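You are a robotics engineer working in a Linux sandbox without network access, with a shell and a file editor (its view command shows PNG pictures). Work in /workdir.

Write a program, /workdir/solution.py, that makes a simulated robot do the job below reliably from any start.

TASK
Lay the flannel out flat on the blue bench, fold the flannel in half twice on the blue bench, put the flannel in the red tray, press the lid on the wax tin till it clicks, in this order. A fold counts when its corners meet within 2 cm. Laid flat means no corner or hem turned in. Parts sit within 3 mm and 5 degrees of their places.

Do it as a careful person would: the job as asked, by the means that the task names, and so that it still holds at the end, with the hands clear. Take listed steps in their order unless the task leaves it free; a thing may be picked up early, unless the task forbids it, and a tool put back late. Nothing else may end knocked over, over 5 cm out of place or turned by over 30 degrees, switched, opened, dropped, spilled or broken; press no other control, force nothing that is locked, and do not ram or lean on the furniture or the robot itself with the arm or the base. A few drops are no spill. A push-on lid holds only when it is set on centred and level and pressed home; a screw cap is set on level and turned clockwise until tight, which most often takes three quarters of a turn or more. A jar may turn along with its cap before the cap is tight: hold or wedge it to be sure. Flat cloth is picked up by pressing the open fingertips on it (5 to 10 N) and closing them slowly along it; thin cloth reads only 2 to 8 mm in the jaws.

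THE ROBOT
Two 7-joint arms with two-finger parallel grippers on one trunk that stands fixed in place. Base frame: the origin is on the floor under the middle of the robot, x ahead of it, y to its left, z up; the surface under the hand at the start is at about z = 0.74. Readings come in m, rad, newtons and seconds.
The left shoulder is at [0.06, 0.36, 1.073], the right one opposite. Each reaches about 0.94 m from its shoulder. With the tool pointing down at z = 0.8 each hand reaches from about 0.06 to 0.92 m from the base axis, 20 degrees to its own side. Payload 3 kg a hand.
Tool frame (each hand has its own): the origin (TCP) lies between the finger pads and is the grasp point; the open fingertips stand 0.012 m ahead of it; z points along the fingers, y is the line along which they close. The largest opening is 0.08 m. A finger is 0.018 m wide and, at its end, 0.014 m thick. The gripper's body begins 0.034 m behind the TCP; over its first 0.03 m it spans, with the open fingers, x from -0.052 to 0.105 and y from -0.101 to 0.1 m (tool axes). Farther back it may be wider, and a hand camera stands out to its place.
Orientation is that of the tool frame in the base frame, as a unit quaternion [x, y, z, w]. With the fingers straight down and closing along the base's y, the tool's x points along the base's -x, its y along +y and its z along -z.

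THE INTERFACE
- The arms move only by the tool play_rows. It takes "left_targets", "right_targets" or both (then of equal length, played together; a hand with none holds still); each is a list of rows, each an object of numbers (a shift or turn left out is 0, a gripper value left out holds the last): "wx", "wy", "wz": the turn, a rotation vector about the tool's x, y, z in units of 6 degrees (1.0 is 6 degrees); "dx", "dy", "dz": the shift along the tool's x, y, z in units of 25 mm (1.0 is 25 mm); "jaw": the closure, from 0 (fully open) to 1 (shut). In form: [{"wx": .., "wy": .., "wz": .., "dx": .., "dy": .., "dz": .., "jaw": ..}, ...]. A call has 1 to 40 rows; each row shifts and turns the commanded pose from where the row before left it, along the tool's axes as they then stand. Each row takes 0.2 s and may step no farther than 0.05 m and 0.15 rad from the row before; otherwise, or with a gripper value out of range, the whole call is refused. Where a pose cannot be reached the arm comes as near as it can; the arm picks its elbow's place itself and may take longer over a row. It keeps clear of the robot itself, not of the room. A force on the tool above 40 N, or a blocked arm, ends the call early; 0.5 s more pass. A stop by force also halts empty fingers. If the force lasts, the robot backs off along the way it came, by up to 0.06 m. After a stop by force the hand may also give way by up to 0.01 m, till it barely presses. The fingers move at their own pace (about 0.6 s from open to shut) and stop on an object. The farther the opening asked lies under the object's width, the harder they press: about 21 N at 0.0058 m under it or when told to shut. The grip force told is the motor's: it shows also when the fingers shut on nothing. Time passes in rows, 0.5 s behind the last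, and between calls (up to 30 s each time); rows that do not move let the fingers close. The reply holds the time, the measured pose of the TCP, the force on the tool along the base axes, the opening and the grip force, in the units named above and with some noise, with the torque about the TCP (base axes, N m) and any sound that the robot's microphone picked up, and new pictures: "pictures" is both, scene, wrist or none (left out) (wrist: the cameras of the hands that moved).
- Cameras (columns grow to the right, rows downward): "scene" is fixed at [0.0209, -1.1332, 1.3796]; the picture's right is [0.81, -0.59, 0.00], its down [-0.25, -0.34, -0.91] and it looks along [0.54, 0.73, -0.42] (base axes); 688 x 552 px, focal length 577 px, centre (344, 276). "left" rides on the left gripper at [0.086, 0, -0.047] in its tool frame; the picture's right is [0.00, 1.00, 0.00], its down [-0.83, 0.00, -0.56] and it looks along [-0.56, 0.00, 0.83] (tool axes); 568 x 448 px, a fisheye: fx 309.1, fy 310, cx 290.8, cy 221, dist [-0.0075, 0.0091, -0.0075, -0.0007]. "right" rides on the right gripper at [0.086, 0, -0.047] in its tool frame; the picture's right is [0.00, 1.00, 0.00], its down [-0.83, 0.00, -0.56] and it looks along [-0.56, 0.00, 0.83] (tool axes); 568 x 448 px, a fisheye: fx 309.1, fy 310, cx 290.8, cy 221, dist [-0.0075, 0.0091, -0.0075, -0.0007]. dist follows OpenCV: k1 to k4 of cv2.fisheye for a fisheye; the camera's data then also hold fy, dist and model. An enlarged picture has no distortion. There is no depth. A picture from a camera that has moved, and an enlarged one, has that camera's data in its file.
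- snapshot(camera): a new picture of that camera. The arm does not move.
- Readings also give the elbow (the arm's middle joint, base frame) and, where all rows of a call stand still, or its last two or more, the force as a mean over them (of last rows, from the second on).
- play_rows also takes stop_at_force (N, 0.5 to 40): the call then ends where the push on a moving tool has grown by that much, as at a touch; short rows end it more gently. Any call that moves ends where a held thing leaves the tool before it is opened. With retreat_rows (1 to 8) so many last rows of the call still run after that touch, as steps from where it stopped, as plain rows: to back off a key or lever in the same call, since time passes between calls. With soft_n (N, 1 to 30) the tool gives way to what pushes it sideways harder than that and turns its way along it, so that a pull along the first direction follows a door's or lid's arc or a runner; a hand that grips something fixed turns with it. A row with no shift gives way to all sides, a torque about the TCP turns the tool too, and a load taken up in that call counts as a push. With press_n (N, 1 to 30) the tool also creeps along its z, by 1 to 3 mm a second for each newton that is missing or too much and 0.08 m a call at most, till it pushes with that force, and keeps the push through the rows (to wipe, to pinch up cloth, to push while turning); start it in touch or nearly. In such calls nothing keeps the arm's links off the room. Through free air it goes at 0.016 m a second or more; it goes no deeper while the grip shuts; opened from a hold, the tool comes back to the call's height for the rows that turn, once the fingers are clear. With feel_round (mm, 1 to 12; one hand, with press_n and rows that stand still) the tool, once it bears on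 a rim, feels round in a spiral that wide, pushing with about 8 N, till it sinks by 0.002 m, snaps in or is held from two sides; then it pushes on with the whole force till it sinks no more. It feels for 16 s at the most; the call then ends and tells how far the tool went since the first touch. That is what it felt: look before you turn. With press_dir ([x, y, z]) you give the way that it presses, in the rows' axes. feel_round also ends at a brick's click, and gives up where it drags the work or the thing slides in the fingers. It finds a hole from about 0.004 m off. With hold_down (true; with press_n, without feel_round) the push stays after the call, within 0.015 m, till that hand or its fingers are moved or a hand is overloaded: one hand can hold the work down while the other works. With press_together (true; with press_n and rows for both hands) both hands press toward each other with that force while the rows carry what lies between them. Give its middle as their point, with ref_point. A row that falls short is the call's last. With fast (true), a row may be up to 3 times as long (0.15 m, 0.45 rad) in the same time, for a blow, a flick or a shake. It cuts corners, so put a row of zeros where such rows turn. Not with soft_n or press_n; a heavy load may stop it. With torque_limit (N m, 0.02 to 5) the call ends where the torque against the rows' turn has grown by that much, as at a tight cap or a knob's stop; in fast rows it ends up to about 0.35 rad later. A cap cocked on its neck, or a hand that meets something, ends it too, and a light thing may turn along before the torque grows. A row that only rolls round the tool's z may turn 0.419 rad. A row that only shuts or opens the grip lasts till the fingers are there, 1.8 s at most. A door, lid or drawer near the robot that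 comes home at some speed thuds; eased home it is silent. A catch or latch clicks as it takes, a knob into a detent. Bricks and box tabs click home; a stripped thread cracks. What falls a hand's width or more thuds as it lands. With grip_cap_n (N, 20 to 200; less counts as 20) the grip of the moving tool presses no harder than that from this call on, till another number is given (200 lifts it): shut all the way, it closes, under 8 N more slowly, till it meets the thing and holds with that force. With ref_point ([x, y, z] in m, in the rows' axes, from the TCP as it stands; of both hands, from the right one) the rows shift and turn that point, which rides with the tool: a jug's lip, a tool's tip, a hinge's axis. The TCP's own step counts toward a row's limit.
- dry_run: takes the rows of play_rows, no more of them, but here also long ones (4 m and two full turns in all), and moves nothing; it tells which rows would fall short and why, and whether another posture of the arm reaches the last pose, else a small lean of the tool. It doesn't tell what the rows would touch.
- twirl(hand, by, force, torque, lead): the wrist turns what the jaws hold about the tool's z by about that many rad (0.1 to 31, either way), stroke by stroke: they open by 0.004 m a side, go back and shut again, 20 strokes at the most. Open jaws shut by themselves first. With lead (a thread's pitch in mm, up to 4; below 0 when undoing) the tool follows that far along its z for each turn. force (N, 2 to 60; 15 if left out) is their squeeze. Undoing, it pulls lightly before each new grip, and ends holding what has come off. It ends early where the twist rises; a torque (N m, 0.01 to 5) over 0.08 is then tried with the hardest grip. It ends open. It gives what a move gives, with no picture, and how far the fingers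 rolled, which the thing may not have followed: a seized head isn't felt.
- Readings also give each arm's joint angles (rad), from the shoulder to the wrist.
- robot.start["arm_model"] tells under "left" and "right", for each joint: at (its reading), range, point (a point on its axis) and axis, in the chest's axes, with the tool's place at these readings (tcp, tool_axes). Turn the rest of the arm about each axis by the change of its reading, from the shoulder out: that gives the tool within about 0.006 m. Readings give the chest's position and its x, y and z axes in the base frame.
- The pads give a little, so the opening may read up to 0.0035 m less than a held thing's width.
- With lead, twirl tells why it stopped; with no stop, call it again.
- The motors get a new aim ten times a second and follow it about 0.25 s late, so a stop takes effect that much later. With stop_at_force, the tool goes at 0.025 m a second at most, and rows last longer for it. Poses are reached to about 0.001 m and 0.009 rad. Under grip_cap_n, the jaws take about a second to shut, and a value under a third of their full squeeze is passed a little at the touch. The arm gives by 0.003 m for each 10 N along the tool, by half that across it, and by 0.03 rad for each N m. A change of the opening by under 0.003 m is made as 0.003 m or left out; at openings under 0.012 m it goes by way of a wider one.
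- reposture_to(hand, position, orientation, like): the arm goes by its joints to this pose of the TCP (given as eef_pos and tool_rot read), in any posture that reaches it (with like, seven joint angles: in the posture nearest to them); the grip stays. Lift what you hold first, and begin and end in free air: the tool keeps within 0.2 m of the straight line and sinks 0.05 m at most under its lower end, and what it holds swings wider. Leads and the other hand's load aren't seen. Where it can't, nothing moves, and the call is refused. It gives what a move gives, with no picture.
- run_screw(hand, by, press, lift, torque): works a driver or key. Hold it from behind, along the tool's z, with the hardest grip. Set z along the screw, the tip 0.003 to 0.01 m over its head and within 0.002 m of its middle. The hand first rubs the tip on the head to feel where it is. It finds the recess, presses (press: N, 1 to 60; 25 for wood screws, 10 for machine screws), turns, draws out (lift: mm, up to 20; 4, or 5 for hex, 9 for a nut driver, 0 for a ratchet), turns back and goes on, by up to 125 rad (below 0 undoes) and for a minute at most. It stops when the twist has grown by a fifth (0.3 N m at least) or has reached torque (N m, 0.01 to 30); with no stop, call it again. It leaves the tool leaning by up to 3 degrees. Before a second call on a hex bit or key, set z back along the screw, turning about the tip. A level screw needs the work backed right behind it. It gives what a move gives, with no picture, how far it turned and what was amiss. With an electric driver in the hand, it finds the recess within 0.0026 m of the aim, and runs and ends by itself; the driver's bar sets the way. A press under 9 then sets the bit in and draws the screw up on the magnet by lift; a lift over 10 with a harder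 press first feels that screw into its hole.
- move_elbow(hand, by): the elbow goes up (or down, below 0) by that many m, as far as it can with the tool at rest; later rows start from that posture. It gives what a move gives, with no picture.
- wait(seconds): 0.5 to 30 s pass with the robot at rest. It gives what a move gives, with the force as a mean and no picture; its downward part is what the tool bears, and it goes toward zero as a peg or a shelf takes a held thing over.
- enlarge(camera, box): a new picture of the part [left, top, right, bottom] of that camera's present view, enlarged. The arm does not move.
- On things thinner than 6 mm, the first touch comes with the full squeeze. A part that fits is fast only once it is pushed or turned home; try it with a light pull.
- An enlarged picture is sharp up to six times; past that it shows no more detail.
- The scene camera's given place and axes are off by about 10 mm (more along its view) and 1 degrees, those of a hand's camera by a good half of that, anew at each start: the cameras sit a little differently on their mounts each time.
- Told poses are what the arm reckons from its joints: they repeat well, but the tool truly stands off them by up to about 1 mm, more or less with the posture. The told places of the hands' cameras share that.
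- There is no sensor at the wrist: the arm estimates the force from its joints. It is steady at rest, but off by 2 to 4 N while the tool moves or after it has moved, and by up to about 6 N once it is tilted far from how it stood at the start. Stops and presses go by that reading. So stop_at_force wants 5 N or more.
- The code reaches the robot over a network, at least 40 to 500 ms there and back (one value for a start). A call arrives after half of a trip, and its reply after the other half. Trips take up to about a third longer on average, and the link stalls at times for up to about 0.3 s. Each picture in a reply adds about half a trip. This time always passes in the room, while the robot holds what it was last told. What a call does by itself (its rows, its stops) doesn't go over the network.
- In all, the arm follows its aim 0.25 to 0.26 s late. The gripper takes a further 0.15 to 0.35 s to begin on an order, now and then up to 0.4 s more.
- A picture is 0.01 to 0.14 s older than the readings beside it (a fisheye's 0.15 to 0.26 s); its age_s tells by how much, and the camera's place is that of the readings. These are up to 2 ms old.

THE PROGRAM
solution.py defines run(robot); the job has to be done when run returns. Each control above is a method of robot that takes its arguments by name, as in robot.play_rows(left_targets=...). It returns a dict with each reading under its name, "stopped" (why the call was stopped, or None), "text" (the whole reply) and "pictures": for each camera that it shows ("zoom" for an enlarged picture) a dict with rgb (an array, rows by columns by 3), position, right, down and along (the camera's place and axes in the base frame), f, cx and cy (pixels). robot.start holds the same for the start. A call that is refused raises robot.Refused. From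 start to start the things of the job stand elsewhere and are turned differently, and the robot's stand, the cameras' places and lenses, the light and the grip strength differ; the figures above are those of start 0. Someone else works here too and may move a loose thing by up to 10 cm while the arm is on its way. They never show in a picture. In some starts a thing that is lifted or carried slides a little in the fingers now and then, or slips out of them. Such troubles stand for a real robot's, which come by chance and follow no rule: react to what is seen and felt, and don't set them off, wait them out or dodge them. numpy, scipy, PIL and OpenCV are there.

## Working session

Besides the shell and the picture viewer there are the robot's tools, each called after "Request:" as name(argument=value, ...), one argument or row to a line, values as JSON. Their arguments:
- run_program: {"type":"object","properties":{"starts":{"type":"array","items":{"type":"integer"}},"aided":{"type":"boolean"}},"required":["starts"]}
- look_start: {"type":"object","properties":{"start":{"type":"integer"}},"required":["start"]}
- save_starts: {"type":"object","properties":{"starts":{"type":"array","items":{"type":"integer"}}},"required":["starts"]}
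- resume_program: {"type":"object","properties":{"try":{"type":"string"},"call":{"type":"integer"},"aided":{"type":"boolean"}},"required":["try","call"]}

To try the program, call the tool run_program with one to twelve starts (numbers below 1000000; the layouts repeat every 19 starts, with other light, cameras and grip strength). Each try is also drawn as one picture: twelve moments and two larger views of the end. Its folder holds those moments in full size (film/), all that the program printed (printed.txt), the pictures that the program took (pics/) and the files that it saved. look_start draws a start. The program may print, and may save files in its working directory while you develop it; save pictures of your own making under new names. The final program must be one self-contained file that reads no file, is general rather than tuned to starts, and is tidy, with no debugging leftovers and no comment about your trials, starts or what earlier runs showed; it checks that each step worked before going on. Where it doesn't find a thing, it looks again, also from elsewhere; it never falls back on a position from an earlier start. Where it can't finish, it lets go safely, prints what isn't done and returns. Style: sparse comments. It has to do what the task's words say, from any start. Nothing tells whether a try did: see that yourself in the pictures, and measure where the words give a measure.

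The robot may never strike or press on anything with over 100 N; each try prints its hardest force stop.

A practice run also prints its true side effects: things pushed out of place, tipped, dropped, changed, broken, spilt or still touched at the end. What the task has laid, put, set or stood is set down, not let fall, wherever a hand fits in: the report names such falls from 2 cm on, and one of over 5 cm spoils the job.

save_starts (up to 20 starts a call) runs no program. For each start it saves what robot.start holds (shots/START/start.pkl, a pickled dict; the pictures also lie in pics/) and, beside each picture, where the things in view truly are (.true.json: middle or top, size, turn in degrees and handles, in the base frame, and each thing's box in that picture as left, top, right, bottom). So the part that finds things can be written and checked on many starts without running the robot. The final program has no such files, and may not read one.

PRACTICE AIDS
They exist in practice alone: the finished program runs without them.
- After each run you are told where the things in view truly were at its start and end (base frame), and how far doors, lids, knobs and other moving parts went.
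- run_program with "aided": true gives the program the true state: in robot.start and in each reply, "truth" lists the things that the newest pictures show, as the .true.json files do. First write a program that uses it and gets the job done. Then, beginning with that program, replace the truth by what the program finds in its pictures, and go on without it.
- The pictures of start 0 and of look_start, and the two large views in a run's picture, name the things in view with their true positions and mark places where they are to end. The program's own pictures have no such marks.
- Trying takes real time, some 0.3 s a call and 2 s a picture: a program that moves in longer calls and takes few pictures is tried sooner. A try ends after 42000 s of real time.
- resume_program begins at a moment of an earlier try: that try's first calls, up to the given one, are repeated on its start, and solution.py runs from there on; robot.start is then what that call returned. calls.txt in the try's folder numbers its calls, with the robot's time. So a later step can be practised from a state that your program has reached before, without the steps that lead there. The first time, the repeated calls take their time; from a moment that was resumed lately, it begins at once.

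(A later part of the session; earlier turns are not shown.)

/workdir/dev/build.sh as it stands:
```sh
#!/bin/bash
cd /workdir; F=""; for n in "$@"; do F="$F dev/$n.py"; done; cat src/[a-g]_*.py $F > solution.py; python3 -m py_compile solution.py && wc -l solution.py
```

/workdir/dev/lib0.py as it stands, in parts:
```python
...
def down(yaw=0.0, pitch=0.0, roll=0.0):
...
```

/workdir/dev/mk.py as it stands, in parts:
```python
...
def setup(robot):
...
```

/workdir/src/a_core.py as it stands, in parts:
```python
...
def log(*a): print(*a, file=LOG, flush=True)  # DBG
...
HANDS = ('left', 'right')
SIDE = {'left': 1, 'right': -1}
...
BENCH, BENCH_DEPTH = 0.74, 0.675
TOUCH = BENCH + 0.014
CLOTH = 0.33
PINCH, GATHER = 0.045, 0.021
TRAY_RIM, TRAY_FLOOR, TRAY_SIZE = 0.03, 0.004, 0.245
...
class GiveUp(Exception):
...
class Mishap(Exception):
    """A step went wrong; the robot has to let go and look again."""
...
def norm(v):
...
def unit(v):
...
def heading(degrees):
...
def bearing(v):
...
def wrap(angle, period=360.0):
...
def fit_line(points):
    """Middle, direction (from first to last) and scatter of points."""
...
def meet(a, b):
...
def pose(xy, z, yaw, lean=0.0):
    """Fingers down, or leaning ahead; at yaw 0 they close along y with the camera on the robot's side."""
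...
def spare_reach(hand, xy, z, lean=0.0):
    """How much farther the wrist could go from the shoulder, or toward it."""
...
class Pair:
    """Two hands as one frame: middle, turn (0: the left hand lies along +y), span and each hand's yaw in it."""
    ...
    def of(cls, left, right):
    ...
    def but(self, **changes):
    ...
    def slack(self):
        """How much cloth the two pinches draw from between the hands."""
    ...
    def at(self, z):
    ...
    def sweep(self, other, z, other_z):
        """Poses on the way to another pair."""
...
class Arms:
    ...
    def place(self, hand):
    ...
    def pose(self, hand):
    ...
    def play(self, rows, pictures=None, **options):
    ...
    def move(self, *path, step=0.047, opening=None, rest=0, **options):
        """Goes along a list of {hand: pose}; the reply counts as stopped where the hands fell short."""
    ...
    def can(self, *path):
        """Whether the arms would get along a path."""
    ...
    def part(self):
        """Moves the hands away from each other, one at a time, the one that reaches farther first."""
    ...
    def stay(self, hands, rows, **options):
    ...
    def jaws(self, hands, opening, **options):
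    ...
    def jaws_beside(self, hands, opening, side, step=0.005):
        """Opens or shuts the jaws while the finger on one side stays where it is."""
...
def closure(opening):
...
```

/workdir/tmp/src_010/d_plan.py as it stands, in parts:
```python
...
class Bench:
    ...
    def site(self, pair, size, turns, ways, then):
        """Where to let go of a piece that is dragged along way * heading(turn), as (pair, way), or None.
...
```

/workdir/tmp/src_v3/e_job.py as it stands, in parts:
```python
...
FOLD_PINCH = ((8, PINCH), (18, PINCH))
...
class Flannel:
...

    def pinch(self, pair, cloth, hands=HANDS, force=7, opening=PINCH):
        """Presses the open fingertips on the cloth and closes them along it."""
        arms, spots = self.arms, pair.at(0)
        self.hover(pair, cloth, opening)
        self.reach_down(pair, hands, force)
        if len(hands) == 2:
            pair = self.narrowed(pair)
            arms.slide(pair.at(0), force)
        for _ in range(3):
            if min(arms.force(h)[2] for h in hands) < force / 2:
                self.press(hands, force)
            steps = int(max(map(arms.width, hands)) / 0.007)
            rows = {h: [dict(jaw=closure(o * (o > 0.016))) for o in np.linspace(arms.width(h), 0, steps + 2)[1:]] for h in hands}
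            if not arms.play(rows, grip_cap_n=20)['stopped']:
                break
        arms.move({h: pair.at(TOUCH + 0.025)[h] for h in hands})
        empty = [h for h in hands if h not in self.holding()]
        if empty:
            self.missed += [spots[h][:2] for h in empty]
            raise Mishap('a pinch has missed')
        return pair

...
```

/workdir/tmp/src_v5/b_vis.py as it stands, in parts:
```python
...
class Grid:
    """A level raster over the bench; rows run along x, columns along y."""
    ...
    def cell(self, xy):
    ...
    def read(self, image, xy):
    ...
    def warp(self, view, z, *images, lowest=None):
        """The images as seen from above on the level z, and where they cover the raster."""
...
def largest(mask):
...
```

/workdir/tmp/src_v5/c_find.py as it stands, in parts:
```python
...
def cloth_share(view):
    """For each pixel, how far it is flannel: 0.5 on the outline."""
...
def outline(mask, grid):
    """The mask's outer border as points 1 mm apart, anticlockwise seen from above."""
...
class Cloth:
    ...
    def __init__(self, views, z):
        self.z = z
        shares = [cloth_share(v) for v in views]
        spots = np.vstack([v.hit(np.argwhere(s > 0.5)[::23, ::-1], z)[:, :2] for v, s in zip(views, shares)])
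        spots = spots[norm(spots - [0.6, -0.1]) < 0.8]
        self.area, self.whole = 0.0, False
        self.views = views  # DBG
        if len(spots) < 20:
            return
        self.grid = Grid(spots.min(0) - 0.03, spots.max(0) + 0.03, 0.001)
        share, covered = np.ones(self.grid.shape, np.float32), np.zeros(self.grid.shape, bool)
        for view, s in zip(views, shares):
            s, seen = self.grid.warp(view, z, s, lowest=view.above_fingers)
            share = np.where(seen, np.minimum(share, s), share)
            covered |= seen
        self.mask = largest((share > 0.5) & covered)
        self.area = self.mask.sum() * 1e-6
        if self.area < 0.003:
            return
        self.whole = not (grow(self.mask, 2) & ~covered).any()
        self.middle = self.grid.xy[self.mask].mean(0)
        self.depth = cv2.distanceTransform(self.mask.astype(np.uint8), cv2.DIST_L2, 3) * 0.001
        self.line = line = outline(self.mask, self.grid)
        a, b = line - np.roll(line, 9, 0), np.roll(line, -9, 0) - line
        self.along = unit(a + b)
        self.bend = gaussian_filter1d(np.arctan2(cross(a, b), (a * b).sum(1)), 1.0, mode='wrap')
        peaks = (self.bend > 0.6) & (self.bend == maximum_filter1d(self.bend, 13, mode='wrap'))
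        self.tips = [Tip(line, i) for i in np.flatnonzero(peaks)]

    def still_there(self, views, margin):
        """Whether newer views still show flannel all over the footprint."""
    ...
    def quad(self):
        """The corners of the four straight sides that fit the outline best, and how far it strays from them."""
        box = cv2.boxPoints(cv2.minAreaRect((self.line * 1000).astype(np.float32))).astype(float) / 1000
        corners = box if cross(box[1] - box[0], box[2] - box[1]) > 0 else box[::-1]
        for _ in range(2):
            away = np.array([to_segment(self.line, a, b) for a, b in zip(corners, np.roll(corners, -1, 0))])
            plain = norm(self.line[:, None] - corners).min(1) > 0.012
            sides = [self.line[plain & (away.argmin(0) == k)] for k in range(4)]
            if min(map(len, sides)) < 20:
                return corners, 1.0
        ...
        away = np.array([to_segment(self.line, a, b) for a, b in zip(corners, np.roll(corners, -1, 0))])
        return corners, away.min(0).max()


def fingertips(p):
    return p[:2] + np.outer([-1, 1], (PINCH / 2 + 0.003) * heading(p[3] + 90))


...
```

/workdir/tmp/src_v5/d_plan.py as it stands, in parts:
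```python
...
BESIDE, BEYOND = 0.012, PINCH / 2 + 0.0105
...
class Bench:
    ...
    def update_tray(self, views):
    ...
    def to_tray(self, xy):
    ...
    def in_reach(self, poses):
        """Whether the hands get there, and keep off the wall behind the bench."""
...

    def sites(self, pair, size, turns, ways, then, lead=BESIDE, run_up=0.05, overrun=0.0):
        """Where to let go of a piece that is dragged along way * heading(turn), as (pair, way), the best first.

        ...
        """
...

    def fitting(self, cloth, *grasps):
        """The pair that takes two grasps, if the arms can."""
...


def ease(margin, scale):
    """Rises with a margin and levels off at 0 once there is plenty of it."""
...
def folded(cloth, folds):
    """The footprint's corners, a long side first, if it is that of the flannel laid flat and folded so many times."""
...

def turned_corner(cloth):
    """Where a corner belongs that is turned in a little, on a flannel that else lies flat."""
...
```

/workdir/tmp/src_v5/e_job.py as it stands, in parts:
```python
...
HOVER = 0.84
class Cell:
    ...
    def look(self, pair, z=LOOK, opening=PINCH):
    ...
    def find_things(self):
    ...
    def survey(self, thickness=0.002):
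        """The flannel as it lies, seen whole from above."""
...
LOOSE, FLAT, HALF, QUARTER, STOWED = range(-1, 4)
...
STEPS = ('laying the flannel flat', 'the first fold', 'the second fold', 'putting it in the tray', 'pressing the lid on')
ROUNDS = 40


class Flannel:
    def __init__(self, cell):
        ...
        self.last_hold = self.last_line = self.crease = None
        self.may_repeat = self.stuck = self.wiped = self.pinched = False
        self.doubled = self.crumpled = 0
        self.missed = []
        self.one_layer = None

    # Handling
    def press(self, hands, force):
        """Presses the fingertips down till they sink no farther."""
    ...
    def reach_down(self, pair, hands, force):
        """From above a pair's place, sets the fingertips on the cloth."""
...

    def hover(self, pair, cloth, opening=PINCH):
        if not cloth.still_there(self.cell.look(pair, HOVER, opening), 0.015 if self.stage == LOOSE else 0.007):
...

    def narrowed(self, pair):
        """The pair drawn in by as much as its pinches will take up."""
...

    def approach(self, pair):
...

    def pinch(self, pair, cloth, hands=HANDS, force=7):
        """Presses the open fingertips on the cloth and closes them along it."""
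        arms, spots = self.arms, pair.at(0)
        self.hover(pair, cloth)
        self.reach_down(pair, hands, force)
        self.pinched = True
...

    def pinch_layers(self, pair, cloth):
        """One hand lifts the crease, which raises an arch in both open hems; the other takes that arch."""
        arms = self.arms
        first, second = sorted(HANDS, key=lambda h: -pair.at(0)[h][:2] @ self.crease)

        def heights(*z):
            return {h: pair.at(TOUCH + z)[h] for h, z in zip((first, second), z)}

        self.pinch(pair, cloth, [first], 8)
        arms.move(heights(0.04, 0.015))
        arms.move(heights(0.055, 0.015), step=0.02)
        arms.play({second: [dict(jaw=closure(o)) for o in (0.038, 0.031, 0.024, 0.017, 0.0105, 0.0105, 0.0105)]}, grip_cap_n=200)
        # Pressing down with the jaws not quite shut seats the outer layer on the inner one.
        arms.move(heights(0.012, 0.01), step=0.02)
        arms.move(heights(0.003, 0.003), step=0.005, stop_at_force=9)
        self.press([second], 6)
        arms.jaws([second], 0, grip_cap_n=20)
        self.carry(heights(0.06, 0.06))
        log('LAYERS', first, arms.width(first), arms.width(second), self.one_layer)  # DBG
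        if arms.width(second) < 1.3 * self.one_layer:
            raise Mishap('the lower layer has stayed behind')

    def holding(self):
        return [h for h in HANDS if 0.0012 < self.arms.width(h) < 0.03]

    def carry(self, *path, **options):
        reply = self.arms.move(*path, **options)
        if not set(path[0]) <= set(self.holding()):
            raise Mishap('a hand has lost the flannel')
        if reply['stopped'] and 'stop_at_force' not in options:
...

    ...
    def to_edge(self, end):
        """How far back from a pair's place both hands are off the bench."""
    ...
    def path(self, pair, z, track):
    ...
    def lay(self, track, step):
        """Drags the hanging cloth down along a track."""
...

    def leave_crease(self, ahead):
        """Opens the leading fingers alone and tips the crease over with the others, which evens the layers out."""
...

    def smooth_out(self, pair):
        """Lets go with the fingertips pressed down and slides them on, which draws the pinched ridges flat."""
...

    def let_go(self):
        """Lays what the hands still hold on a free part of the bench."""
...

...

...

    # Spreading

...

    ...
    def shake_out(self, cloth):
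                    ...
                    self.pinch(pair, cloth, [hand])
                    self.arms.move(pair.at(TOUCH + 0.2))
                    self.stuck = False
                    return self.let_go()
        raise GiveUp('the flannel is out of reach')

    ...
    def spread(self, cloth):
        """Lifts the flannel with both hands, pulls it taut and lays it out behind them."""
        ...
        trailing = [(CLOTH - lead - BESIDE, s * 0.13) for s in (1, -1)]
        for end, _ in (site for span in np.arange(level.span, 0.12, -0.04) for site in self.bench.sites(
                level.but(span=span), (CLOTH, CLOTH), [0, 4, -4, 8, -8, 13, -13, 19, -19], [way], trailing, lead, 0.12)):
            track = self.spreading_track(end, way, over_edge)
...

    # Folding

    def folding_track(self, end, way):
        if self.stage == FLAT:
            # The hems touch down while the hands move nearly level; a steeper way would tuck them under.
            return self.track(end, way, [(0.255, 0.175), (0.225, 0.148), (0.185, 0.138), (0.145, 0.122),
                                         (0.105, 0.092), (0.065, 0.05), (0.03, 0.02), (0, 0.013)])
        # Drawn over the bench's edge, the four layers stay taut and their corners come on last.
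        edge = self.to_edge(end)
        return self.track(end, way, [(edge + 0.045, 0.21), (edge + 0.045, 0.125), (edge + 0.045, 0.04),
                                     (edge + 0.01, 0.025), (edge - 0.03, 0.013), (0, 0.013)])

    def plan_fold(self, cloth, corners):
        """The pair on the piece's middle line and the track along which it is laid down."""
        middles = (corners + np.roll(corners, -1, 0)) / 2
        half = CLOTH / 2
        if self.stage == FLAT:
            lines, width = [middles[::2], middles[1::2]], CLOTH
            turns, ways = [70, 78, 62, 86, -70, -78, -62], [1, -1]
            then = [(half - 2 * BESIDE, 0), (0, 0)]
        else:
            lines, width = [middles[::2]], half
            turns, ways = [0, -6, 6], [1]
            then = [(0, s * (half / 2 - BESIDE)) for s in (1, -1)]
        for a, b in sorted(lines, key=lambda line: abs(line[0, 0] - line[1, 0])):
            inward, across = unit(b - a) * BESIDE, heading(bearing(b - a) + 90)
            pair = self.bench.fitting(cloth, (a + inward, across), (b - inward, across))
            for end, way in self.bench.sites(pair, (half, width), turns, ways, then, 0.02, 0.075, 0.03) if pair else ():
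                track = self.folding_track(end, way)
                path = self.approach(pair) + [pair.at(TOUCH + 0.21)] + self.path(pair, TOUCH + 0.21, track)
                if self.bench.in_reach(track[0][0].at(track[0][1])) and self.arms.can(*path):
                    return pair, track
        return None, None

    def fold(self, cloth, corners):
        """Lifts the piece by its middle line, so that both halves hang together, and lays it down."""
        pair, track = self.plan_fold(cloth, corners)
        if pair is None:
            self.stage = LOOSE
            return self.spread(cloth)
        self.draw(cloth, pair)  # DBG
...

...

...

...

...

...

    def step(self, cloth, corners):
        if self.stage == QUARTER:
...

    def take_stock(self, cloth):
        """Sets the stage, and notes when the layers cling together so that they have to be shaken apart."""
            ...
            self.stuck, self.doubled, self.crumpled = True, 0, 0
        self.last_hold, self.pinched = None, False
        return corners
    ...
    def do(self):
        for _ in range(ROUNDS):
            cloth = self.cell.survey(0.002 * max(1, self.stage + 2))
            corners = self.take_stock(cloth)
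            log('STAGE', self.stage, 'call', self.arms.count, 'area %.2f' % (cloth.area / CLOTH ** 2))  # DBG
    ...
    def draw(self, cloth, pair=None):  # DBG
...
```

```bash
cd /workdir; mkdir -p tmp/src_v6; cp src/* tmp/src_v6/; python3 - <<'E'
import re
def sub(path, old, new, count=1):
    s=open(path).read()
    assert old in s, (path, old[:60])
    open(path,'w').write(s.replace(old,new,count))
def between(path, start, end, new):
    s=open(path).read(); i=s.index(start); j=s.index(end,i)
    open(path,'w').write(s[:i]+new+s[j:])

C='src/c_find.py'; D='src/d_plan.py'; J='src/e_job.py'
sub(C,"""        self.z = z
        shares = [cloth_share(v) for v in views]""","""        self.z, self.views = z, views
        self.shares = shares = [cloth_share(v) for v in views]""")
sub(C,"        self.views = views  # DBG\n","")
sub(C,'''def fingertips(p):''','''    def curl(self, corner):
        """How far the cloth's corner falls short of where its hems point, and how high it stands."""
        k = norm(self.line - corner).argmin()
        hems = [fit_line(self.line[(k + way * np.arange(24, 65)) % len(self.line)]) for way in (-1, 1)]
        point, out = meet(*hems), -unit(hems[0][1] + hems[1][1])
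        grid = Grid(corner - 0.03, corner + 0.03, 0.0005)
        slants, reaches = [], []
        for view, share in zip(self.views, self.shares):
            share, seen = grid.warp(view, self.z, share, lowest=view.above_fingers)
            if seen.all() and share.max() > 0.5:
                slants.append((point - view.place[:2]) @ out / (view.place[2] - self.z))
                reaches.append(((grid.xy - point) @ out)[largest(share > 0.5)].max())
        if len(slants) < 2 or np.ptp(slants) < 0.3:
            return norm(self.line - point).min(), 0.0
        height, reach = np.polyfit(slants, reaches, 1)
        return -reach, height


def fingertips(p):''')
s=open(C).read().replace("        return corners, away.min(0).max()\n\n\n    def curl","        return corners, away.min(0).max()\n\n    def curl"); open(C,'w').write(s)

between(D,'    def sites(','    def fitting(','''    def free_spot(self):
        """The middle of the freest patch along the bench's edge."""
        middles = Grid([self.edge + 0.14, -0.25], [self.edge + 0.2, 0.05], 0.01).xy.reshape(-1, 2)
        patch = np.array(list(product(np.linspace(-0.1, 0.1, 6), np.linspace(-0.15, 0.15, 8))))
        room = self.grid.read(self.room, middles[:, None] + patch).min(1)
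        return middles[np.argmax(ease(room, 0.03) - 2 * middles[:, 0] + middles[:, 1])]

    def sites(self, pair, size, turns, way, then, lead, run_up, overrun=0.0):
        """Where to let go of a piece that is dragged along way * heading(turn), as pairs, the best first.

        size is the piece's length and width, lead how far it reaches ahead of the hands; then are
        the spots (behind the hands, to their left) that the left and the right hand are likely to
        pinch next, and overrun is how far the fingers go on once they have let go.
        """
        length, width = size
        middles = Grid([self.edge, -0.45], [min(0.84, self.edge + BENCH_DEPTH - 0.14), 0.12], 0.006).xy.reshape(-1, 2)
        across = np.linspace(-width / 2, width / 2, 10)
        piece = np.array([(u, v) for u in np.linspace(lead - length, lead, 10) for v in across])
        trail = np.array([(lead - length - u, v) for u in np.arange(0.025, run_up + 0.01, 0.025) for v in across])
        fingers = []
        for hand, yaw in zip(HANDS, pair.yaws):
            outward = SIDE[hand] * (pair.span + pair.slack() * np.array([0, 1])) / 2
            fingers += [(u, v) + t * heading(yaw + 90) for u in {overrun, 0, -0.025, -0.05} for v in outward for t in (-0.031, 0, 0.031)]
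        found = []
        for turn in turns:
            axes = np.array([way * heading(turn), heading(turn + 90)])
            last = np.outer([1, -1], (pair.span + pair.slack()) / 2 * axes[1])
            spare, later = (np.min([spare_reach(h, middles + p, TOUCH) for h, p in zip(HANDS, spots)], 0)
                            for spots in (last, np.array(then) * [-1, 1] @ axes))
            for hand in HANDS:
                start = middles - (length + 0.05) * axes[0] + SIDE[hand] * pair.span / 2 * axes[1]
                later = np.minimum(later, np.max([spare_reach(hand, start, TOUCH + length, lean) for lean in (-30, 0, 30)], 0))
            ok = np.flatnonzero(spare > 0.002)
            spots = middles[ok, None] + np.array(fingers) @ axes
            ok = ok[np.minimum(self.grid.read(self.room, spots), spots[..., 0] - self.edge + 0.012).min(1) > 0.005]
            if not len(ok):
                continue
            spots = middles[ok, None] + piece @ axes
            room = np.minimum(self.grid.read(self.room, spots), spots[..., 0] - self.edge - 0.008)
            swept = self.grid.read(self.room, middles[ok, None] + trail @ axes).min(1)
            score = (ease(room.min(1), 0.012) + np.minimum(room, 0).sum(1) / 0.05 + 0.5 * ease(swept, 0.012)
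                     + 0.3 * ease(spare[ok], 0.015) + 0.3 * ease(later[ok], 0.015)
                     - 0.004 * abs(turn) - 1.5 * spots[..., 0].min(1) - 0.8 * np.abs(middles[ok, 1]))
            k = np.argmax(score)
            found.append((score[k], pair.but(middle=middles[ok[k]], turn=turn)))
            found[-1][1].__class__.told = {**getattr(Pair, 'told', {}), turn: (score[k], middles[ok[k]], turn, way, pair.span, 'room', room[k].min(), swept[k], 'spare', spare[ok[k]], later[ok[k]])}  # DBG
        [log('SITE', *[a if isinstance(a, str) else np.round(a, 3) for a in Pair.told[p.turn]]) for _, p in sorted(found, key=lambda site: -site[0])[:1]]  # DBG
        return [site for _, site in sorted(found, key=lambda site: -site[0])]

''')
sub(D,'''def turned_corner(cloth):''','''def corner_fault(cloth, corners):
    """How far the worst corner is turned in, going by its own hems and by the whole outline."""
    faults = [(cloth.curl(c)[0] + norm(cloth.line - c).min()) / 2 for c in corners]
    log('CORNERS', np.array(faults), np.array([cloth.curl(c)[1] for c in corners]))  # DBG
    return max(faults)


def turned_corner(cloth):''')

sub(J,'''        self.may_repeat = self.stuck = self.wiped = self.pinched = False
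        self.doubled = self.crumpled = 0
        self.missed = []
        self.one_layer = None
''','''        self.may_repeat = self.stuck = self.wiped = self.pinched = self.lifted = False
        self.doubled = self.crumpled = self.curled = 0
        self.missed = []
        self.one_layer = self.alarm = None
''')
between(J,'    def hover(','    def narrowed(','''    def hover(self, pair, cloth, opening):
        views = self.cell.look(pair, HOVER, opening)
        # A tall heap can look moved from close by, so the same lie is not doubted twice.
        doubted = self.alarm is not None and norm(cloth.middle - self.alarm) < 0.003
        if not (doubted or cloth.still_there(views, 0.018 if self.stage == LOOSE else 0.007)):
            self.alarm = cloth.middle
            raise Mishap('the flannel has moved')

''')
sub(J,'''hands=HANDS, force=7):''','''hands=HANDS, force=7, opening=PINCH):''')
sub(J,'''        self.hover(pair, cloth)
        self.reach_down(pair, hands, force)''','''        self.hover(pair, cloth, opening)
        self.reach_down(pair, hands, force)''')
between(J,'    def pinch_layers(','    def holding(','''    def pinch_layers(self, pair, cloth):
        """One hand lifts the crease, which raises an arch in both open hems; the other takes that arch."""
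        arms = self.arms
        first, second = sorted(HANDS, key=lambda h: -pair.at(0)[h][:2] @ self.crease)

        def heights(*z):
            return {h: pair.at(TOUCH + z)[h] for h, z in zip((first, second), z)}

        self.pinch(pair, cloth, [first], 8)
        log('FIRST', arms.width(first), self.one_layer)  # DBG
        arms.move(heights(0.04, 0.015))
        arms.move(heights(0.055, 0.015), step=0.02)
        arms.stay(HANDS, 1, pictures='wrist')  # DBG
        arms.play({second: [dict(jaw=closure(o)) for o in (0.038, 0.031, 0.024, 0.017, 0.0105, 0.0105, 0.0105)]}, grip_cap_n=200)
        # Pressing down with the jaws not quite shut seats the outer layer on the inner one.
        arms.move(heights(0.012, 0.01), step=0.02)
        arms.move(heights(0.003, 0.003), step=0.005, stop_at_force=9)
        self.press([second], 6)
        arms.jaws([second], 0, grip_cap_n=20)
        self.carry(heights(0.06, 0.06))
        log('LAYERS', first, arms.width(first), arms.width(second), self.one_layer)  # DBG
        if min(map(arms.width, HANDS)) < 1.3 * self.one_layer:
            raise Mishap('the lower layer has stayed behind')

''')
sub(J,'''        reply = self.arms.move(*path, **options)
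        if not set(path[0])''','''        reply = self.arms.move(*path, **options)
        self.lifted |= max(p[2] for p in path[-1].values()) > TOUCH + 0.07
        if not set(path[0])''')
between(J,'    def let_go(','    # Spreading','''    def lay_aside(self):
        """Lays the hanging cloth on a free part of the bench: across it from one hand, along it from two."""
        arms, high = self.arms, TOUCH + 0.43
        self.cell.spot = spot = self.bench.free_spot()
        self.last_hold = self.last_line = None
        for _ in range(3):
            held, now = self.holding(), arms.pair()
            way = np.array([1.0, 0] if len(held) == 2 else [0, 0.9])
            level = now.but(turn=0, span=min(now.span, 0.28) if len(held) == 2 else 0.34)
            middle = spot - [0, sum(SIDE[h] for h in held) * level.span / 2]
            top, low, last = ({h: level.but(middle=middle + d * way).at(z if h in held else max(z, HOVER))[h] for h in HANDS}
                              for d, z in ((-0.11, high), (0.11, TOUCH + 0.04), (0.13, TOUCH + 0.018)))
            arms.move(now.at(high), *now.sweep(Pair.of(*top.values()), high, high), rest=2)
            if all(norm(arms.place(h) - top[h][:3]) < 0.05 for h in held):
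                arms.move(low, last, step=0.035)
            if all(arms.place(h)[0] > self.bench.edge + 0.08 and arms.place(h)[2] < TOUCH + 0.045 for h in self.holding()):
                return
            if len(self.holding()) == 2:
                arms.jaws(['left'], PINCH)
            arms.part()
        raise GiveUp('the arms are blocked')

    def let_go(self):
        """Sets down what the hands still hold."""
        arms, held = self.arms, self.holding()
        if held and self.lifted:
            self.lay_aside()
        elif held:
            arms.move({h: np.r_[arms.place(h)[:2], TOUCH + 0.012, arms.pose(h)[3], 0] for h in held}, stop_at_force=12)
        if min(map(arms.width, HANDS)) < PINCH - 0.005:
            arms.jaws(HANDS, PINCH)

''')
sub(J,'''                    self.arms.move(pair.at(TOUCH + 0.2))
                    self.stuck = False
''','''                    self.arms.move(pair.at(TOUCH + 0.2))
                    self.stuck, self.lifted = False, True
''')
sub(J,'''        for end, _ in (site for span''','''        for end in (site for span''')
sub(J,'''13, -13, 19, -19], [way], trailing''','''13, -13, 19, -19], way, trailing''')
between(J,'    # Folding','    def step(','''    # Folding

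    def folding_track(self, end):
        """Drawn over the bench's edge, the layers stay taut and their corners come on last."""
        edge = self.to_edge(end)
        return self.track(end, 1, [(edge + 0.04, 0.2), (edge + 0.04, 0.125), (edge + 0.035, 0.06), (edge, 0.04),
                                   (edge - 0.05, 0.022), (edge - 0.1, 0.013), (0, 0.013)])

    def middle_holds(self, cloth, corners):
        """Pairs on a middle line of the piece, the best first."""
        middles = (corners + np.roll(corners, -1, 0)) / 2
        found = []
        for k in range(4) if self.stage == FLAT else (0, 2):
            ends = middles[k], middles[k - 2]
            inward = unit(ends[1] - ends[0])
            inside = [CREASE if self.stage == HALF and way @ self.crease < 0 else BESIDE for way in (inward, -inward)]
            pair = Pair.of(pose(ends[0] + inside[0] * inward, 0, 0), pose(ends[1] - inside[1] * inward, 0, 0)).but(yaws=[-90, 90])
            if abs(pair.turn) < 105 and self.bench.in_reach(pair.at(TOUCH)) and all(map(self.bench.fingers_fit, pair.at(0).values())):
                # This corner will lie on top in the end, where nothing keeps a curl down.
                top = corners[norm(corners - ends[0] + CLOTH / 2 * heading(pair.turn)).argmin()]
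                curl = sum(cloth.curl(top)) if self.stage == FLAT else 0
                found.append((max(curl, 0.008) + 3e-5 * abs(pair.turn + 10), pair))
        return [pair for _, pair in sorted(found, key=lambda hold: hold[0])]

    def plan_fold(self, cloth, corners):
        """The pair that takes the piece's middle line and the track along which it is laid down."""
        half = CLOTH / 2
        for pair in self.middle_holds(cloth, corners):
            if self.stage == FLAT:
                width, splays, then = CLOTH, (0,), [(0, 0), (half - 2 * BESIDE, 0)]
            else:
                width, splays, then = half, (9, 12), [(0, s * pair.span / 2) for s in (1, -1)]
            sites = self.bench.sites(pair, (half, width), [0, 4, -4], 1, then, 0.02, 0.1, 0.03)
            for self.arms.splay, end in product(splays, sites):
                track = self.folding_track(end)
                if self.arms.can(*self.approach(pair), pair.at(TOUCH + 0.2), *self.path(pair, TOUCH + 0.2, track)):
                    return pair, track
        self.arms.splay = 0
        return None, None

    def fold(self, cloth, corners):
        """Lifts the piece by its middle line, so that both halves hang together, and lays it down."""
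        pair, track = self.plan_fold(cloth, corners)
        if pair is None:
            self.stage = LOOSE
            return self.spread(cloth)
        self.draw(cloth, pair)  # DBG
        log('HOLD fold', self.stage, pair.middle, pair.turn, 'to', track[-1][0].middle, track[-1][0].turn)  # DBG
        if self.stage == FLAT:
            self.pinch(pair, cloth, HANDS, 8, FOLD_PINCH)
            self.one_layer = min(map(self.arms.width, HANDS))
        else:
            self.pinch_layers(pair, cloth)
        self.carry(pair.at(TOUCH + 0.2), step=0.035)
        self.lay(track, 0.02)
        end = track[-1][0]
        self.crease = heading(end.turn)
        self.leave_crease(self.crease, self.stage == FLAT)
        self.cell.spot = end.middle - self.crease * CLOTH / 4
        self.last_hold, self.last_line = None, [p[:2] for p in end.at(0).values()]

    # Stowing

    def tray_track(self, pair, shift):
        """Drawn over the tray's near rim, the layers stay taut; the fingers stop short of its far wall."""
        middle, turn = self.bench.tray
        end = pair.but(middle=middle + (0.168 - TRAY_SIZE / 2) * heading(turn) + shift * heading(turn + 90), turn=turn)
        return self.track(end, 1, [(0.203, 0.19), (0.203, 0.15), (0.168, 0.14), (0.128, 0.105), (0.088, 0.06),
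                                   (0.048, 0.04), (0.018, 0.022), (0, 0.017)])

    def plan_stow(self, corners):
        """The pair at both ends of the last crease, and the shift along the tray's rim that the arms can follow."""
        sides = np.roll(corners, -1, 0) - corners
        k = np.argmax(heading(bearing(sides) - 90) @ self.crease)
        turn = wrap(bearing(sides[k]) - 90)
        pair = Pair(corners[k] + sides[k] / 2 - INSIDE * heading(turn), turn, norm(sides[k]) - 2 * BESIDE, [-90, 90])
        for shift, self.arms.splay in product((0, -0.014) if all(map(self.bench.fingers_fit, pair.at(0).values())) else (), (5, 9, 12)):
            track = self.tray_track(pair, shift)
            if self.arms.can(*self.approach(pair), pair.at(TOUCH + 0.19), *self.path(pair, TOUCH + 0.19, track)):
                return pair, shift
        raise GiveUp('the tray is out of reach')

    def take_crease(self, pair, cloth):
        """One finger of each hand holds the packet down while the other sweeps its last crease up."""
        arms, back = self.arms, -heading(pair.turn)
        self.hover(pair, cloth, SWEEP)
        self.reach_down(pair, HANDS, 5)
        self.pinched = True
        arms.jaws_beside(HANDS, 0.018, back, 0.004)
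        arms.stay(HANDS, 1, pictures='wrist')  # DBG
        arms.move({h: arms.pose(h) + [0, 0, 0.008, 0, 0] for h in HANDS})
        arms.jaws(HANDS, 0.0105)
        arms.jaws(HANDS, 0, grip_cap_n=20)
        pair = pair.but(middle=arms.pair().middle)
        lift = [(0.003, 0.03), (0.03, 0.09), (0.08, 0.14), (0.1, 0.19)]
        self.carry(*(pair.but(middle=pair.middle + d * back).at(TOUCH + z) for d, z in lift), step=0.03)
        log('CREASE', arms.width('left'), arms.width('right'), self.one_layer)  # DBG

    def stow(self, cloth, corners):
        arms, bench = self.arms, self.bench
        bench.tray = None
        self.cell.find_things()
        pair, shift = self.plan_stow(corners)
        self.draw(cloth, pair)  # DBG
        log('HOLD stow', pair.middle, pair.turn, shift, arms.splay)  # DBG
        self.take_crease(pair, cloth)
        track = self.tray_track(pair, shift)
        reply = self.carry(*self.path(arms.pair(), arms.height(), track[:1]), rest=3, pictures='wrist')
        tray = bench.tray
        bench.update_tray(self.cell.views(reply))
        if bench.tray is None or norm(bench.tray[0] - tray[0]) > 0.015:
            raise Mishap('the tray has moved')
        self.carry(*(p.at(z) for p, z in track[1:]), step=0.02)
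        arms.stay(HANDS, 1, pictures='wrist')  # DBG
        self.leave_crease(heading(tray[1]), True)
        self.cell.spot = tray[0]

    def assess(self, cloth):
        """How far the flannel has come, and its corners."""
        in_tray = self.bench.to_tray(cloth.line).max() < -0.003
        for stage in sorted({FLAT, max(self.stage, FLAT), self.stage + 1}, reverse=True):
            corners = folded(cloth, min(stage, QUARTER))
            if corners is None or in_tray != (stage == STOWED) or corners[:, 0].min() < self.bench.edge - 0.003:
                continue
            # A corner that stands up may keep its curl however often the flannel is laid anew.
            if stage == FLAT and corner_fault(cloth, corners) > 0.0078 + 0.0008 * self.curled:
                self.curled += 1
                break
            return stage, corners
        return LOOSE, None

''')
between(J,'    def leave_crease(','    def smooth_out(','''    def leave_crease(self, ahead, tip_over):
        """Opens the leading fingers alone; tipping the crease over with the others evens the layers out."""
        arms = self.arms
        arms.jaws_beside(HANDS, 0.03, -ahead)
        start = {h: arms.pose(h) for h in HANDS}
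        if tip_over:
            arms.move(*({h: p + np.r_[d * ahead, z, 0, 0] for h, p in start.items()} for d, z in ((0.012, 0), (0.022, -0.008))),
                      step=0.006, stop_at_force=12)
        arms.move({h: arms.pose(h) + [0, 0, 0.06, 0, 0] for h in HANDS})

''')
sub(J,"self.last_hold, self.pinched = None, False","self.last_hold, self.pinched, self.lifted = None, False, False")
sub(J,'''        for _ in range(ROUNDS):
''','''        for _ in range(ROUNDS):
            self.arms.splay = 0
''')
sub(J,"ROUNDS = 40\n","ROUNDS = 40\nCREASE, FOLD_PINCH, INSIDE, SWEEP = 0.005, 0.037, 0.006, 0.046\n")
E
cat dev/fakebot.py | head -70; grep -n "splay" src/*.py | cut -c1-150
```

```text
"""Kinematic stand-in with drawn pictures, to catch slips in the code before a real try."""
import os,sys,json,glob,pickle,traceback
os.makedirs('/workdir/tmp/fake',exist_ok=True); os.chdir('/workdir/tmp/fake')
exec(compile(open('/workdir/solution.py').read(),'/workdir/solution.py','exec'))
L=pickle.load(open('../layouts.pkl','rb'))
class Fake:
    class Refused(Exception): pass
    def __init__(s,n):
        s.start=pickle.load(open(f'/workdir/shots/{n}/start.pkl','rb')); T=L[n]
        s.cam={h:s.start['pictures'][h] for h in HANDS}
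        s.p={h:np.array(s.start[h+'_eef_pos']) for h in HANDS}; s.r={h:Rotation.from_quat(s.start[h+'_tool_rot']) for h in HANDS}
        s.w=dict.fromkeys(HANDS,0.08); s.t=0; s.edge=T['blue bench']['top'][0]-.3375
        s.tray=np.array(T['red tray']['centre'][:2]); s.tin=np.array(T['wax tin']['centre'][:2]); s.lid=np.array(T['wax tin lid']['centre'][:2]); s.lidz=.752
        s.poly=np.array(T['flannel']['corners'])[:,:2]; c=s.poly.mean(0); s.poly=c+(s.poly-c)*1.15
        s.tex=cv2.GaussianBlur(np.random.rand(1200,1200).astype(np.float32),(0,0),2)*2+0.0
        s.worst=dict(reach=1,gap=1,arm=1,yaw=0,room=1); s.held=None
        s.start['pictures']={h:s.draw(h) for h in HANDS}
    def draw(s,h):
        R=s.r[h]; pic=dict(s.cam[h]); pic.update(position=s.p[h]+R.apply([.086,0,-.047]),right=R.apply([0,1,0]),down=R.apply(unit([-.83,0,-.56])),along=R.apply(unit([-.56,0,.83])))
        v=View(pic,h); px=np.stack(np.meshgrid(np.arange(568),np.arange(448)),-1); d=v.rays(px)
        hit=lambda z:(v.place+d*((z-v.place[2])/np.minimum(d[...,2],-1e-3))[...,None])[...,:2]
        q=hit(.74); m=((q+[0,1.2])/.002).astype(np.float32)
        im=np.array([80,105,140.])*(cv2.remap(s.tex,m[...,0],m[...,1],1,borderMode=cv2.BORDER_REFLECT)[...,None]*.5+.5)
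        im[q[...,0]<s.edge-.008]=(40,50,45)
        im[abs(hit(.77)-s.tray).max(-1)<.1225]=(190,60,55)
        im[norm(hit(.767)-s.tin)<.025]=(200,150,50)
        r=norm(hit(s.lidz)-s.lid); im[r<.028]=(30,50,100); im[abs(r-.019)<.0012]=(200,200,200)
        q=hit(.743); P=s.poly if cross(s.poly,np.roll(s.poly,-1,0)).sum()>0 else s.poly[::-1]
        a=np.clip(np.min([cross(unit(b-a),q-a) for a,b in zip(P,np.roll(P,-1,0))],0)/.0012+.5,0,1)[...,None]
        im=im*(1-a)+a*np.array([200,170,50])
        pic['rgb']=im.clip(0,255).astype(np.uint8); return pic
    def dry_run(s,**k):
        assert all(len(r)<=40 for r in k.values()); return dict(text='every row is in reach')
    def reposture_to(s,**k): raise s.Refused()
    def wait(s,seconds): return s.play_rows(right_targets=[{}])
    def play_rows(s,left_targets=None,right_targets=None,pictures=None,**o):
        rows={h:r for h,r in zip(HANDS,(left_targets,right_targets)) if r}
        n={len(r) for r in rows.values()}; assert len(n)==1 and 1<=max(n)<=40,n
        stopped=None; sound=''
        for k in range(max(n)):
            for h,r in rows.items():
                g=lambda a:r[k].get(a,0); d=np.array([g('dx'),g('dy'),g('dz')])*.025; w=np.radians([g('wx'),g('wy'),g('wz')])*6
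                assert norm(d)<=.05 and norm(w)<=(.419 if norm(w[:2])+norm(d)<1e-9 else .15),(d,w)
                s.p[h]=s.p[h]+s.r[h].apply(d); s.r[h]=s.r[h]*Rotation.from_rotvec(w)
                atlid=norm(s.p[h][:2]-s.lid)<.01
                if 'press_n' in o:
                    s.p[h][2]=.754 if not atlid else .774 if s.held else .780
                    if atlid and o['press_n']>20: sound='heard: snap'
                if 'jaw' in r[k]:
                    s.w[h]=.08*(1-r[k]['jaw'])
                    if s.w[h]<.001 and s.p[h][2]<.768: s.w[h]=.055 if atlid else .003; s.held=h if atlid else None
                    elif s.held==h: s.held=None
                if s.held==h: s.lid=s.p[h][:2].copy(); s.lidz=s.p[h][2]-.003
            ax={h:s.r[h].as_matrix() for h in HANDS}
            P={h:np.r_[s.p[h],wrap(bearing(ax[h][:,1])-90-easy_yaw(h,s.p[h][:2]))+easy_yaw(h,s.p[h][:2])] for h in HANDS}
            now=dict(reach=min(spare_reach(h,s.p[h][:2],s.p[h][2],np.degrees(np.arctan2(ax[h][0,2],-ax[h][2,2]))) for h in HANDS),gap=body_gap(P['left'],P['right']),arm=arm_gap(s.p['left'][:2],s.p['right'][:2]),yaw=-max(abs(P[h][3]-easy_yaw(h,P[h][:2])) for h in HANDS))
            for a,v in now.items():
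                if v<s.worst[a]: s.worst[a]=round(float(v),3); s.worst[a+'@']=round(s.t)
            s.t+=.2
            if o.get('stop_at_force')==6 and len(rows)==2 and norm(s.p['left']-s.p['right'])>s.taut: stopped='force'; break
        s.t+=.8
        out=dict(t=round(s.t,1),stopped=stopped,text=sound,pictures={h:s.draw(h) for h in rows} if pictures else {})
        for h in HANDS: out.update({h+'_eef_pos':list(s.p[h]),h+'_tool_rot':list(s.r[h].as_quat()),h+'_grip_width':s.w[h],h+'_contact_force':[0,0,7*('press_n' in o)],h+'_gripper_force':30,h+'_joint angles':[0]*7,h+'_elbow':[0,0,0],h+'_ft_torque':[0,0,0]})
        return out
real_lay=Flannel.lay
def lay(self,track,step):
    pair=track[-1][0]; way=np.sign((pair.middle-track[0][0].middle)@heading(pair.turn))
    real_lay(self,track,step); f=self.arms.robot; f.n+=self.stage==LOOSE
    if self.stage==LOOSE and f.n>1: pair=pair.but(middle=pair.middle+way*heading(pair.turn)*.05)
    box=lambda a,l,w:[(a,-w/2),(a,w/2),(a-l,w/2),(a-l,-w/2)]
src/a_core.py:87:def attitude(p, splay):
src/a_core.py:88:    return Rotation.from_euler('YZY', [-p[4], p[3], 180 - splay], degrees=True)
src/a_core.py:186:        self.splay = 0.0
src/a_core.py:219:        upright = self.rotation(hand) * Rotation.from_euler('y', self.splay, degrees=True)
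src/a_core.py:245:                    turn = (back * attitude(p, self.splay)).as_rotvec(degrees=True) / 6
src/e_job.py:422:                width, splays, then = CLOTH, (0,), [(0, 0), (half - 2 * BESIDE, 0)]
src/e_job.py:424:                width, splays, then = half, (9, 12), [(0, s * pair.span / 2) for s in (1, -1)]
src/e_job.py:426:            for self.arms.splay, end in product(splays, sites):
src/e_job.py:430:        self.arms.splay = 0
src/e_job.py:469:        for shift, self.arms.splay in product((0, -0.014) if all(map(self.bench.fingers_fit, pair.at(0).values())) else (), (5, 9, 12
src/e_job.py:497:        log('HOLD stow', pair.middle, pair.turn, shift, arms.splay)  # DBG
src/e_job.py:550:            self.arms.splay = 0
```

```bash
cd /workdir; tail -n +70 dev/fakebot.py
```

```text
    box=lambda a,l,w:[(a,-w/2),(a,w/2),(a-l,w/2),(a-l,-w/2)]
    P={LOOSE:[(.02,-.22),(.02,.22),(-.22,0)] if f.n==1 else [(.012,-.165),(.012,.1),(-.1,.165),(-.318,.165),(-.318,-.165)] if f.n==2 else box(.012,.33,.33),FLAT:box(.012,.165,.33),HALF:box(.012,.165,.165),QUARTER:box(.063,.165,.165)}[self.stage]
    f.poly=pair.middle+np.array(P)@np.array([way*heading(pair.turn),heading(pair.turn+90)]); f.taut=.24
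Flannel.lay=lay
real_stow=Flannel.stow
def stow(self,*a):
    real_stow(self,*a); f=self.arms.robot; f.poly=f.tray+np.array([(.082,-.082),(.082,.082),(-.082,.082),(-.082,-.082)])
Flannel.stow=stow
real_layers=Flannel.pinch_layers
def layers(self,*a):
    self.one_layer=.002; real_layers(self,*a)
Flannel.pinch_layers=layers
for n in map(int,sys.argv[1:]):
    f=Fake(n); f.n=0; f.taut=.41; t=time.process_time(); LOG=open(f'log{n}.txt','w')
    try: run(f)
    except Exception: print(traceback.format_exc()[-420:]); sys.exit()
    print(n,'t',round(f.t),'cpu',round(time.process_time()-t),*[f'{k}={v}' for k,v in f.worst.items() if '@' not in k or k=='reach@'],*[l.split()[1] if l[0]=='S' else l.strip()[7:30] for l in open(f'log{n}.txt') if l.startswith(('STAGE','MISHAP','LID DONE'))],flush=True)
```

```bash
cd /workdir; dev/build.sh m1; (python3 dev/fakebot.py 18 14 0 4 & python3 dev/fakebot.py 6 13 2 12; wait) 2>&1 | cut -c1-250; grep -h -A1 "^SITE\|HOLD fold\|HOLD stow" tmp/fake/log18.txt tmp/fake/log14.txt | grep "SITE\|HOLD" | cut -c1-170
```

```text
1695 solution.py
The flannel lies folded in the tray and the lid has clicked home.
6 t 258 cpu 17 reach=0.005 gap=0.031 arm=0.086 yaw=-92.695 room=1 reach@=56 -1 -1 -1 0 1 2 3 E {}
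The flannel lies folded in the tray and the lid has clicked home.
18 t 261 cpu 18 reach=0.002 gap=0.02 arm=0.076 yaw=-105.084 room=1 reach@=120 -1 -1 -1 0 1 2 3 E {}
The flannel lies folded in the tray and the lid has clicked home.
13 t 249 cpu 16 reach=-0.002 gap=0.031 arm=0.092 yaw=-105.78 room=1 reach@=136 -1 -1 -1 0 1 2 3 E {}
The flannel lies folded in the tray and the lid has clicked home.
14 t 253 cpu 17 reach=0.008 gap=0.031 arm=0.087 yaw=-92.535 room=1 reach@=52 -1 -1 -1 0 1 2 3 E {}
The flannel lies folded in the tray and the lid has clicked home.
2 t 250 cpu 18 reach=0.014 gap=0.031 arm=0.091 yaw=-90.173 room=1 reach@=86 -1 -1 -1 0 1 2 3 E {}
The flannel lies folded in the tray and the lid has clicked home.
0 t 254 cpu 19 reach=0.004 gap=0.031 arm=0.098 yaw=-90.548 room=1 reach@=119 -1 -1 -1 0 1 2 3 E {}
The flannel lies folded in the tray and the lid has clicked home.
12 t 254 cpu 17 reach=0.015 gap=0.031 arm=0.087 yaw=-92.551 room=1 reach@=117 -1 -1 -1 0 1 2 3 E {}
The flannel lies folded in the tray and the lid has clicked home.
4 t 266 cpu 18 reach=0.0 gap=0.031 arm=0.101 yaw=-90.0 room=1 reach@=128 -1 -1 -1 0 1 2 3 E {}
SITE -1.449 [ 0.758 -0.066] -8 1 0.408 room 0.017 0.001 spare 0.035 0.06
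SITE -0.735 [ 0.446 -0.078] 13 -1 0.244 room 0.039 0.15 spare 0.06 0.051
SITE -1.141 [ 0.578 -0.012] 0 1 0.251 room 0.005 0.072 spare 0.098 0.021
SITE -0.88 [ 0.674 -0.048] 4 1 0.305 room 0.047 0.037 spare 0.124 0.056
HOLD fold 0 [ 0.424  -0.0119] 0.0010373801139280658 to [ 0.674 -0.048] 4
SITE -0.509 [0.464 0.   ] 0 1 0.146 room 0.051 0.083 spare 0.076 0.046
HOLD fold 1 [ 0.6071 -0.0527] -86.15528456144627 to [0.464 0.   ] 0
HOLD stow [ 0.4687 -0.0001] -2.9151237868063617e-08 0 5
SITE -2.317 [ 0.764 -0.156] 8 1 0.407 room -0.004 0.094 spare 0.05 0.058
SITE -1.262 [ 0.464 -0.12 ] 0 -1 0.244 room 0.013 0.065 spare 0.052 0.008
SITE -1.122 [ 0.728 -0.12 ] 0 1 0.252 room 0.013 0.073 spare 0.038 0.045
SITE -1.083 [ 0.578 -0.12 ] 0 1 0.304 room 0.013 0.071 spare 0.086 0.05
HOLD fold 0 [ 0.5742 -0.12  ] 0.0025756567006851583 to [ 0.578 -0.12 ] 0
SITE -0.781 [ 0.608 -0.072] 0 1 0.146 room 0.045 0.062 spare 0.106 0.073
HOLD fold 1 [ 0.5111 -0.1201] -90.02108319645004 to [ 0.608 -0.072] 0
HOLD stow [ 0.6127 -0.0722] -2.9259410894155735e-08 0 5
```

```bash
cd /workdir; sed -i 's/1, then, 0.02, 0.1, 0.03)/1, then, 0.02, 0.4, 0.03)/' src/e_job.py; python3 dev/mk.py 035_start38@64 035_start43@71 035_start40@138 035_start47@91 035_start55@122; cat > dev/v3.py <<'E'
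def gaps(arms):
    c = np.array(arms.truth['flannel']['own_corners'])
    d = np.sort(norm(c[:, None] - c)[np.triu_indices(4, 1)]); e = np.sort(norm(c[:, None, :2] - c[:, :2])[np.triu_indices(4, 1)])
    return '3D %s xy %s z %s' % ((d * 1e3).round(), (e * 1e3).round(), ((c[:, 2] - BENCH) * 1e3).round())


def run(robot):
    cell, f, arms = setup(robot)
    f.curled = 9
    last = f.stage - 1
    while True:
        arms.splay = 0
        cloth = cell.survey(0.002 * max(1, f.stage + 2))
        corners = f.take_stock(cloth)
        log('STAGE', f.stage, 'call', arms.count, 'area %.2f' % (cloth.area / CLOTH ** 2))
        print('stage', f.stage, 'call', arms.count, gaps(arms))
        if f.stage == STOWED or f.stage <= last:
            f.draw(cloth)
            break
        last = f.stage
        try:
            f.step(cloth, corners)
        except Mishap as m:
            print('MISHAP', m); arms.stay(HANDS, 1, pictures='wrist')
            break
    [print(l[:130].rstrip()) for l in open('log.txt') if l.startswith(('SHAPE', 'HOLD', 'LAYERS', 'FIRST', 'CREASE', 'CORNERS')) and 'off [-0.1' not in l]
E
dev/build.sh cal v3
```

```text
035_start38@64 140.7 0 0 [ 0.47475 -0.06325] edge 0.258
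035_start43@71 180.7 0 0 [ 0.53325 -0.099  ] edge 0.31
035_start40@138 299.2 0 0 [ 0.52125 -0.07975] edge 0.308
035_start47@91 196.8 0 0 [ 0.53175 -0.09125] edge 0.358
035_start55@122 265.5 0 0 [ 0.4725  -0.04725] edge 0.26
1745 solution.py
```

Request:
resume_program(
  try="035_start38",
  call=64,
  aided=true,
)

```text
start 38: the program ran to its end; ended at 278 s after 68 calls; force stops 0; side effects: none; picture: runs/044_start38/film.png
truly, at the start (base frame, m): flannel middle [0.463, -0.04, 0.761], its own corners [[0.476, -0.032, 0.741], [0.558, -0.106, 0.741], [0.484, -0.158, 0.741], [0.381, 0.052, 0.742]], 31% lying open; blue bench top [0.598, -0.15, 0.74], turned -90.0 degrees; red tray top [0.45, 0.28, 0.744], turned -90.0 degrees; wax tin middle [0.358, -0.33, 0.753], turned -133.0 degrees; wax tin lid middle [0.617, -0.331, 0.746], turned -179.0 degrees; red tray middle [0.45, 0.28, 0.755], turned -90.0 degrees
truly, at the end (base frame, m): flannel middle [0.431, 0.279, 0.747], its own corners [[0.351, 0.201, 0.752], [0.356, 0.199, 0.745], [0.349, 0.199, 0.747], [0.348, 0.204, 0.751]], 27% lying open; blue bench top [0.598, -0.15, 0.74], turned -90.0 degrees; red tray top [0.45, 0.28, 0.744], turned -90.0 degrees; wax tin middle [0.358, -0.33, 0.753], turned -133.0 degrees; wax tin lid middle [0.617, -0.331, 0.746], turned -179.0 degrees; red tray middle [0.45, 0.28, 0.755], turned -90.0 degrees
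state 035_start38@64 140.7 140.7
stage 0 call 1 3D [325. 331. 332. 337. 463. 474.] xy [325. 331. 332. 337. 463. 474.] z [1. 1. 1. 8.]
stage 1 call 21 3D [  3.   4. 336. 336. 337. 338.] xy [  2.   3. 336. 336. 337. 338.] z [6. 3. 1. 4.]
stage 2 call 48 3D [ 5.  6.  9. 10. 13. 13.] xy [ 1.  4.  5. 10. 10. 11.] z [9. 1. 1. 7.]
stage 3 call 68 3D [ 4.  6.  6.  7.  9. 11.] xy [3. 4. 5. 5. 7. 9.] z [12.  5.  7. 11.]
SHAPE 1 off [-0.0026  0.1665  0.0026  0.1626] stray 0.0077 blunt 0.0081 skew 0.0052 area 1.004 [[0.637, -0.231], [0.642, 0.096], [
SHAPE 0 off [-0.0026  0.0015  0.0026 -0.0024] stray 0.0077 blunt 0.0081 skew 0.0052 area 1.004 [[0.637, -0.231], [0.642, 0.096], [
CORNERS [0.0008 0.0078 0.0017 0.0005] [-0.0019  0.0102 -0.0012  0.0015]
HOLD fold 0 [ 0.4745 -0.0638] -0.6034623144340969 to [ 0.474 -0.054] 4
SHAPE 1 off [ 0.004  -0.002   0.0009  0.0016] stray 0.0029 blunt 0.0032 skew 0.0029 area 0.507 [[0.316, 0.105], [0.336, -0.229], [
HOLD fold 1 [ 0.4117 -0.0564] -86.24994075409636 to [0.462 0.   ] 0
FIRST 0.004 0.0026
LAYERS left 0.004 0.0059 0.0026
SHAPE 2 off [ 0.0037 -0.0017  0.002   0.0009] stray 0.0038 blunt 0.0057 skew 0.0062 area 0.256 [[0.316, -0.078], [0.484, -0.081],
HOLD stow [0.4777 0.0005] 0.43203760209485154 0 5
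CREASE 0.0051 0.0057 0.0026
SHAPE 2 off [0.0073 0.0001 0.0028 0.0038] stray 0.0030 blunt 0.0045 skew 0.0023 area 0.264 [[0.347, 0.2], [0.52, 0.197], [0.52, 0.
```

```bash
cd /workdir; cat > dev/m1.py <<'E'
_step = Flannel.step
def _limited(self, cloth, corners):
    if self.stage == LOOSE and self.arms.state['t'] > 450:
        self.draw(cloth)
        raise GiveUp('out of practice time')
    _step(self, cloth, corners)
Flannel.step = _limited
E
dev/build.sh m1
```

```text
1701 solution.py
```

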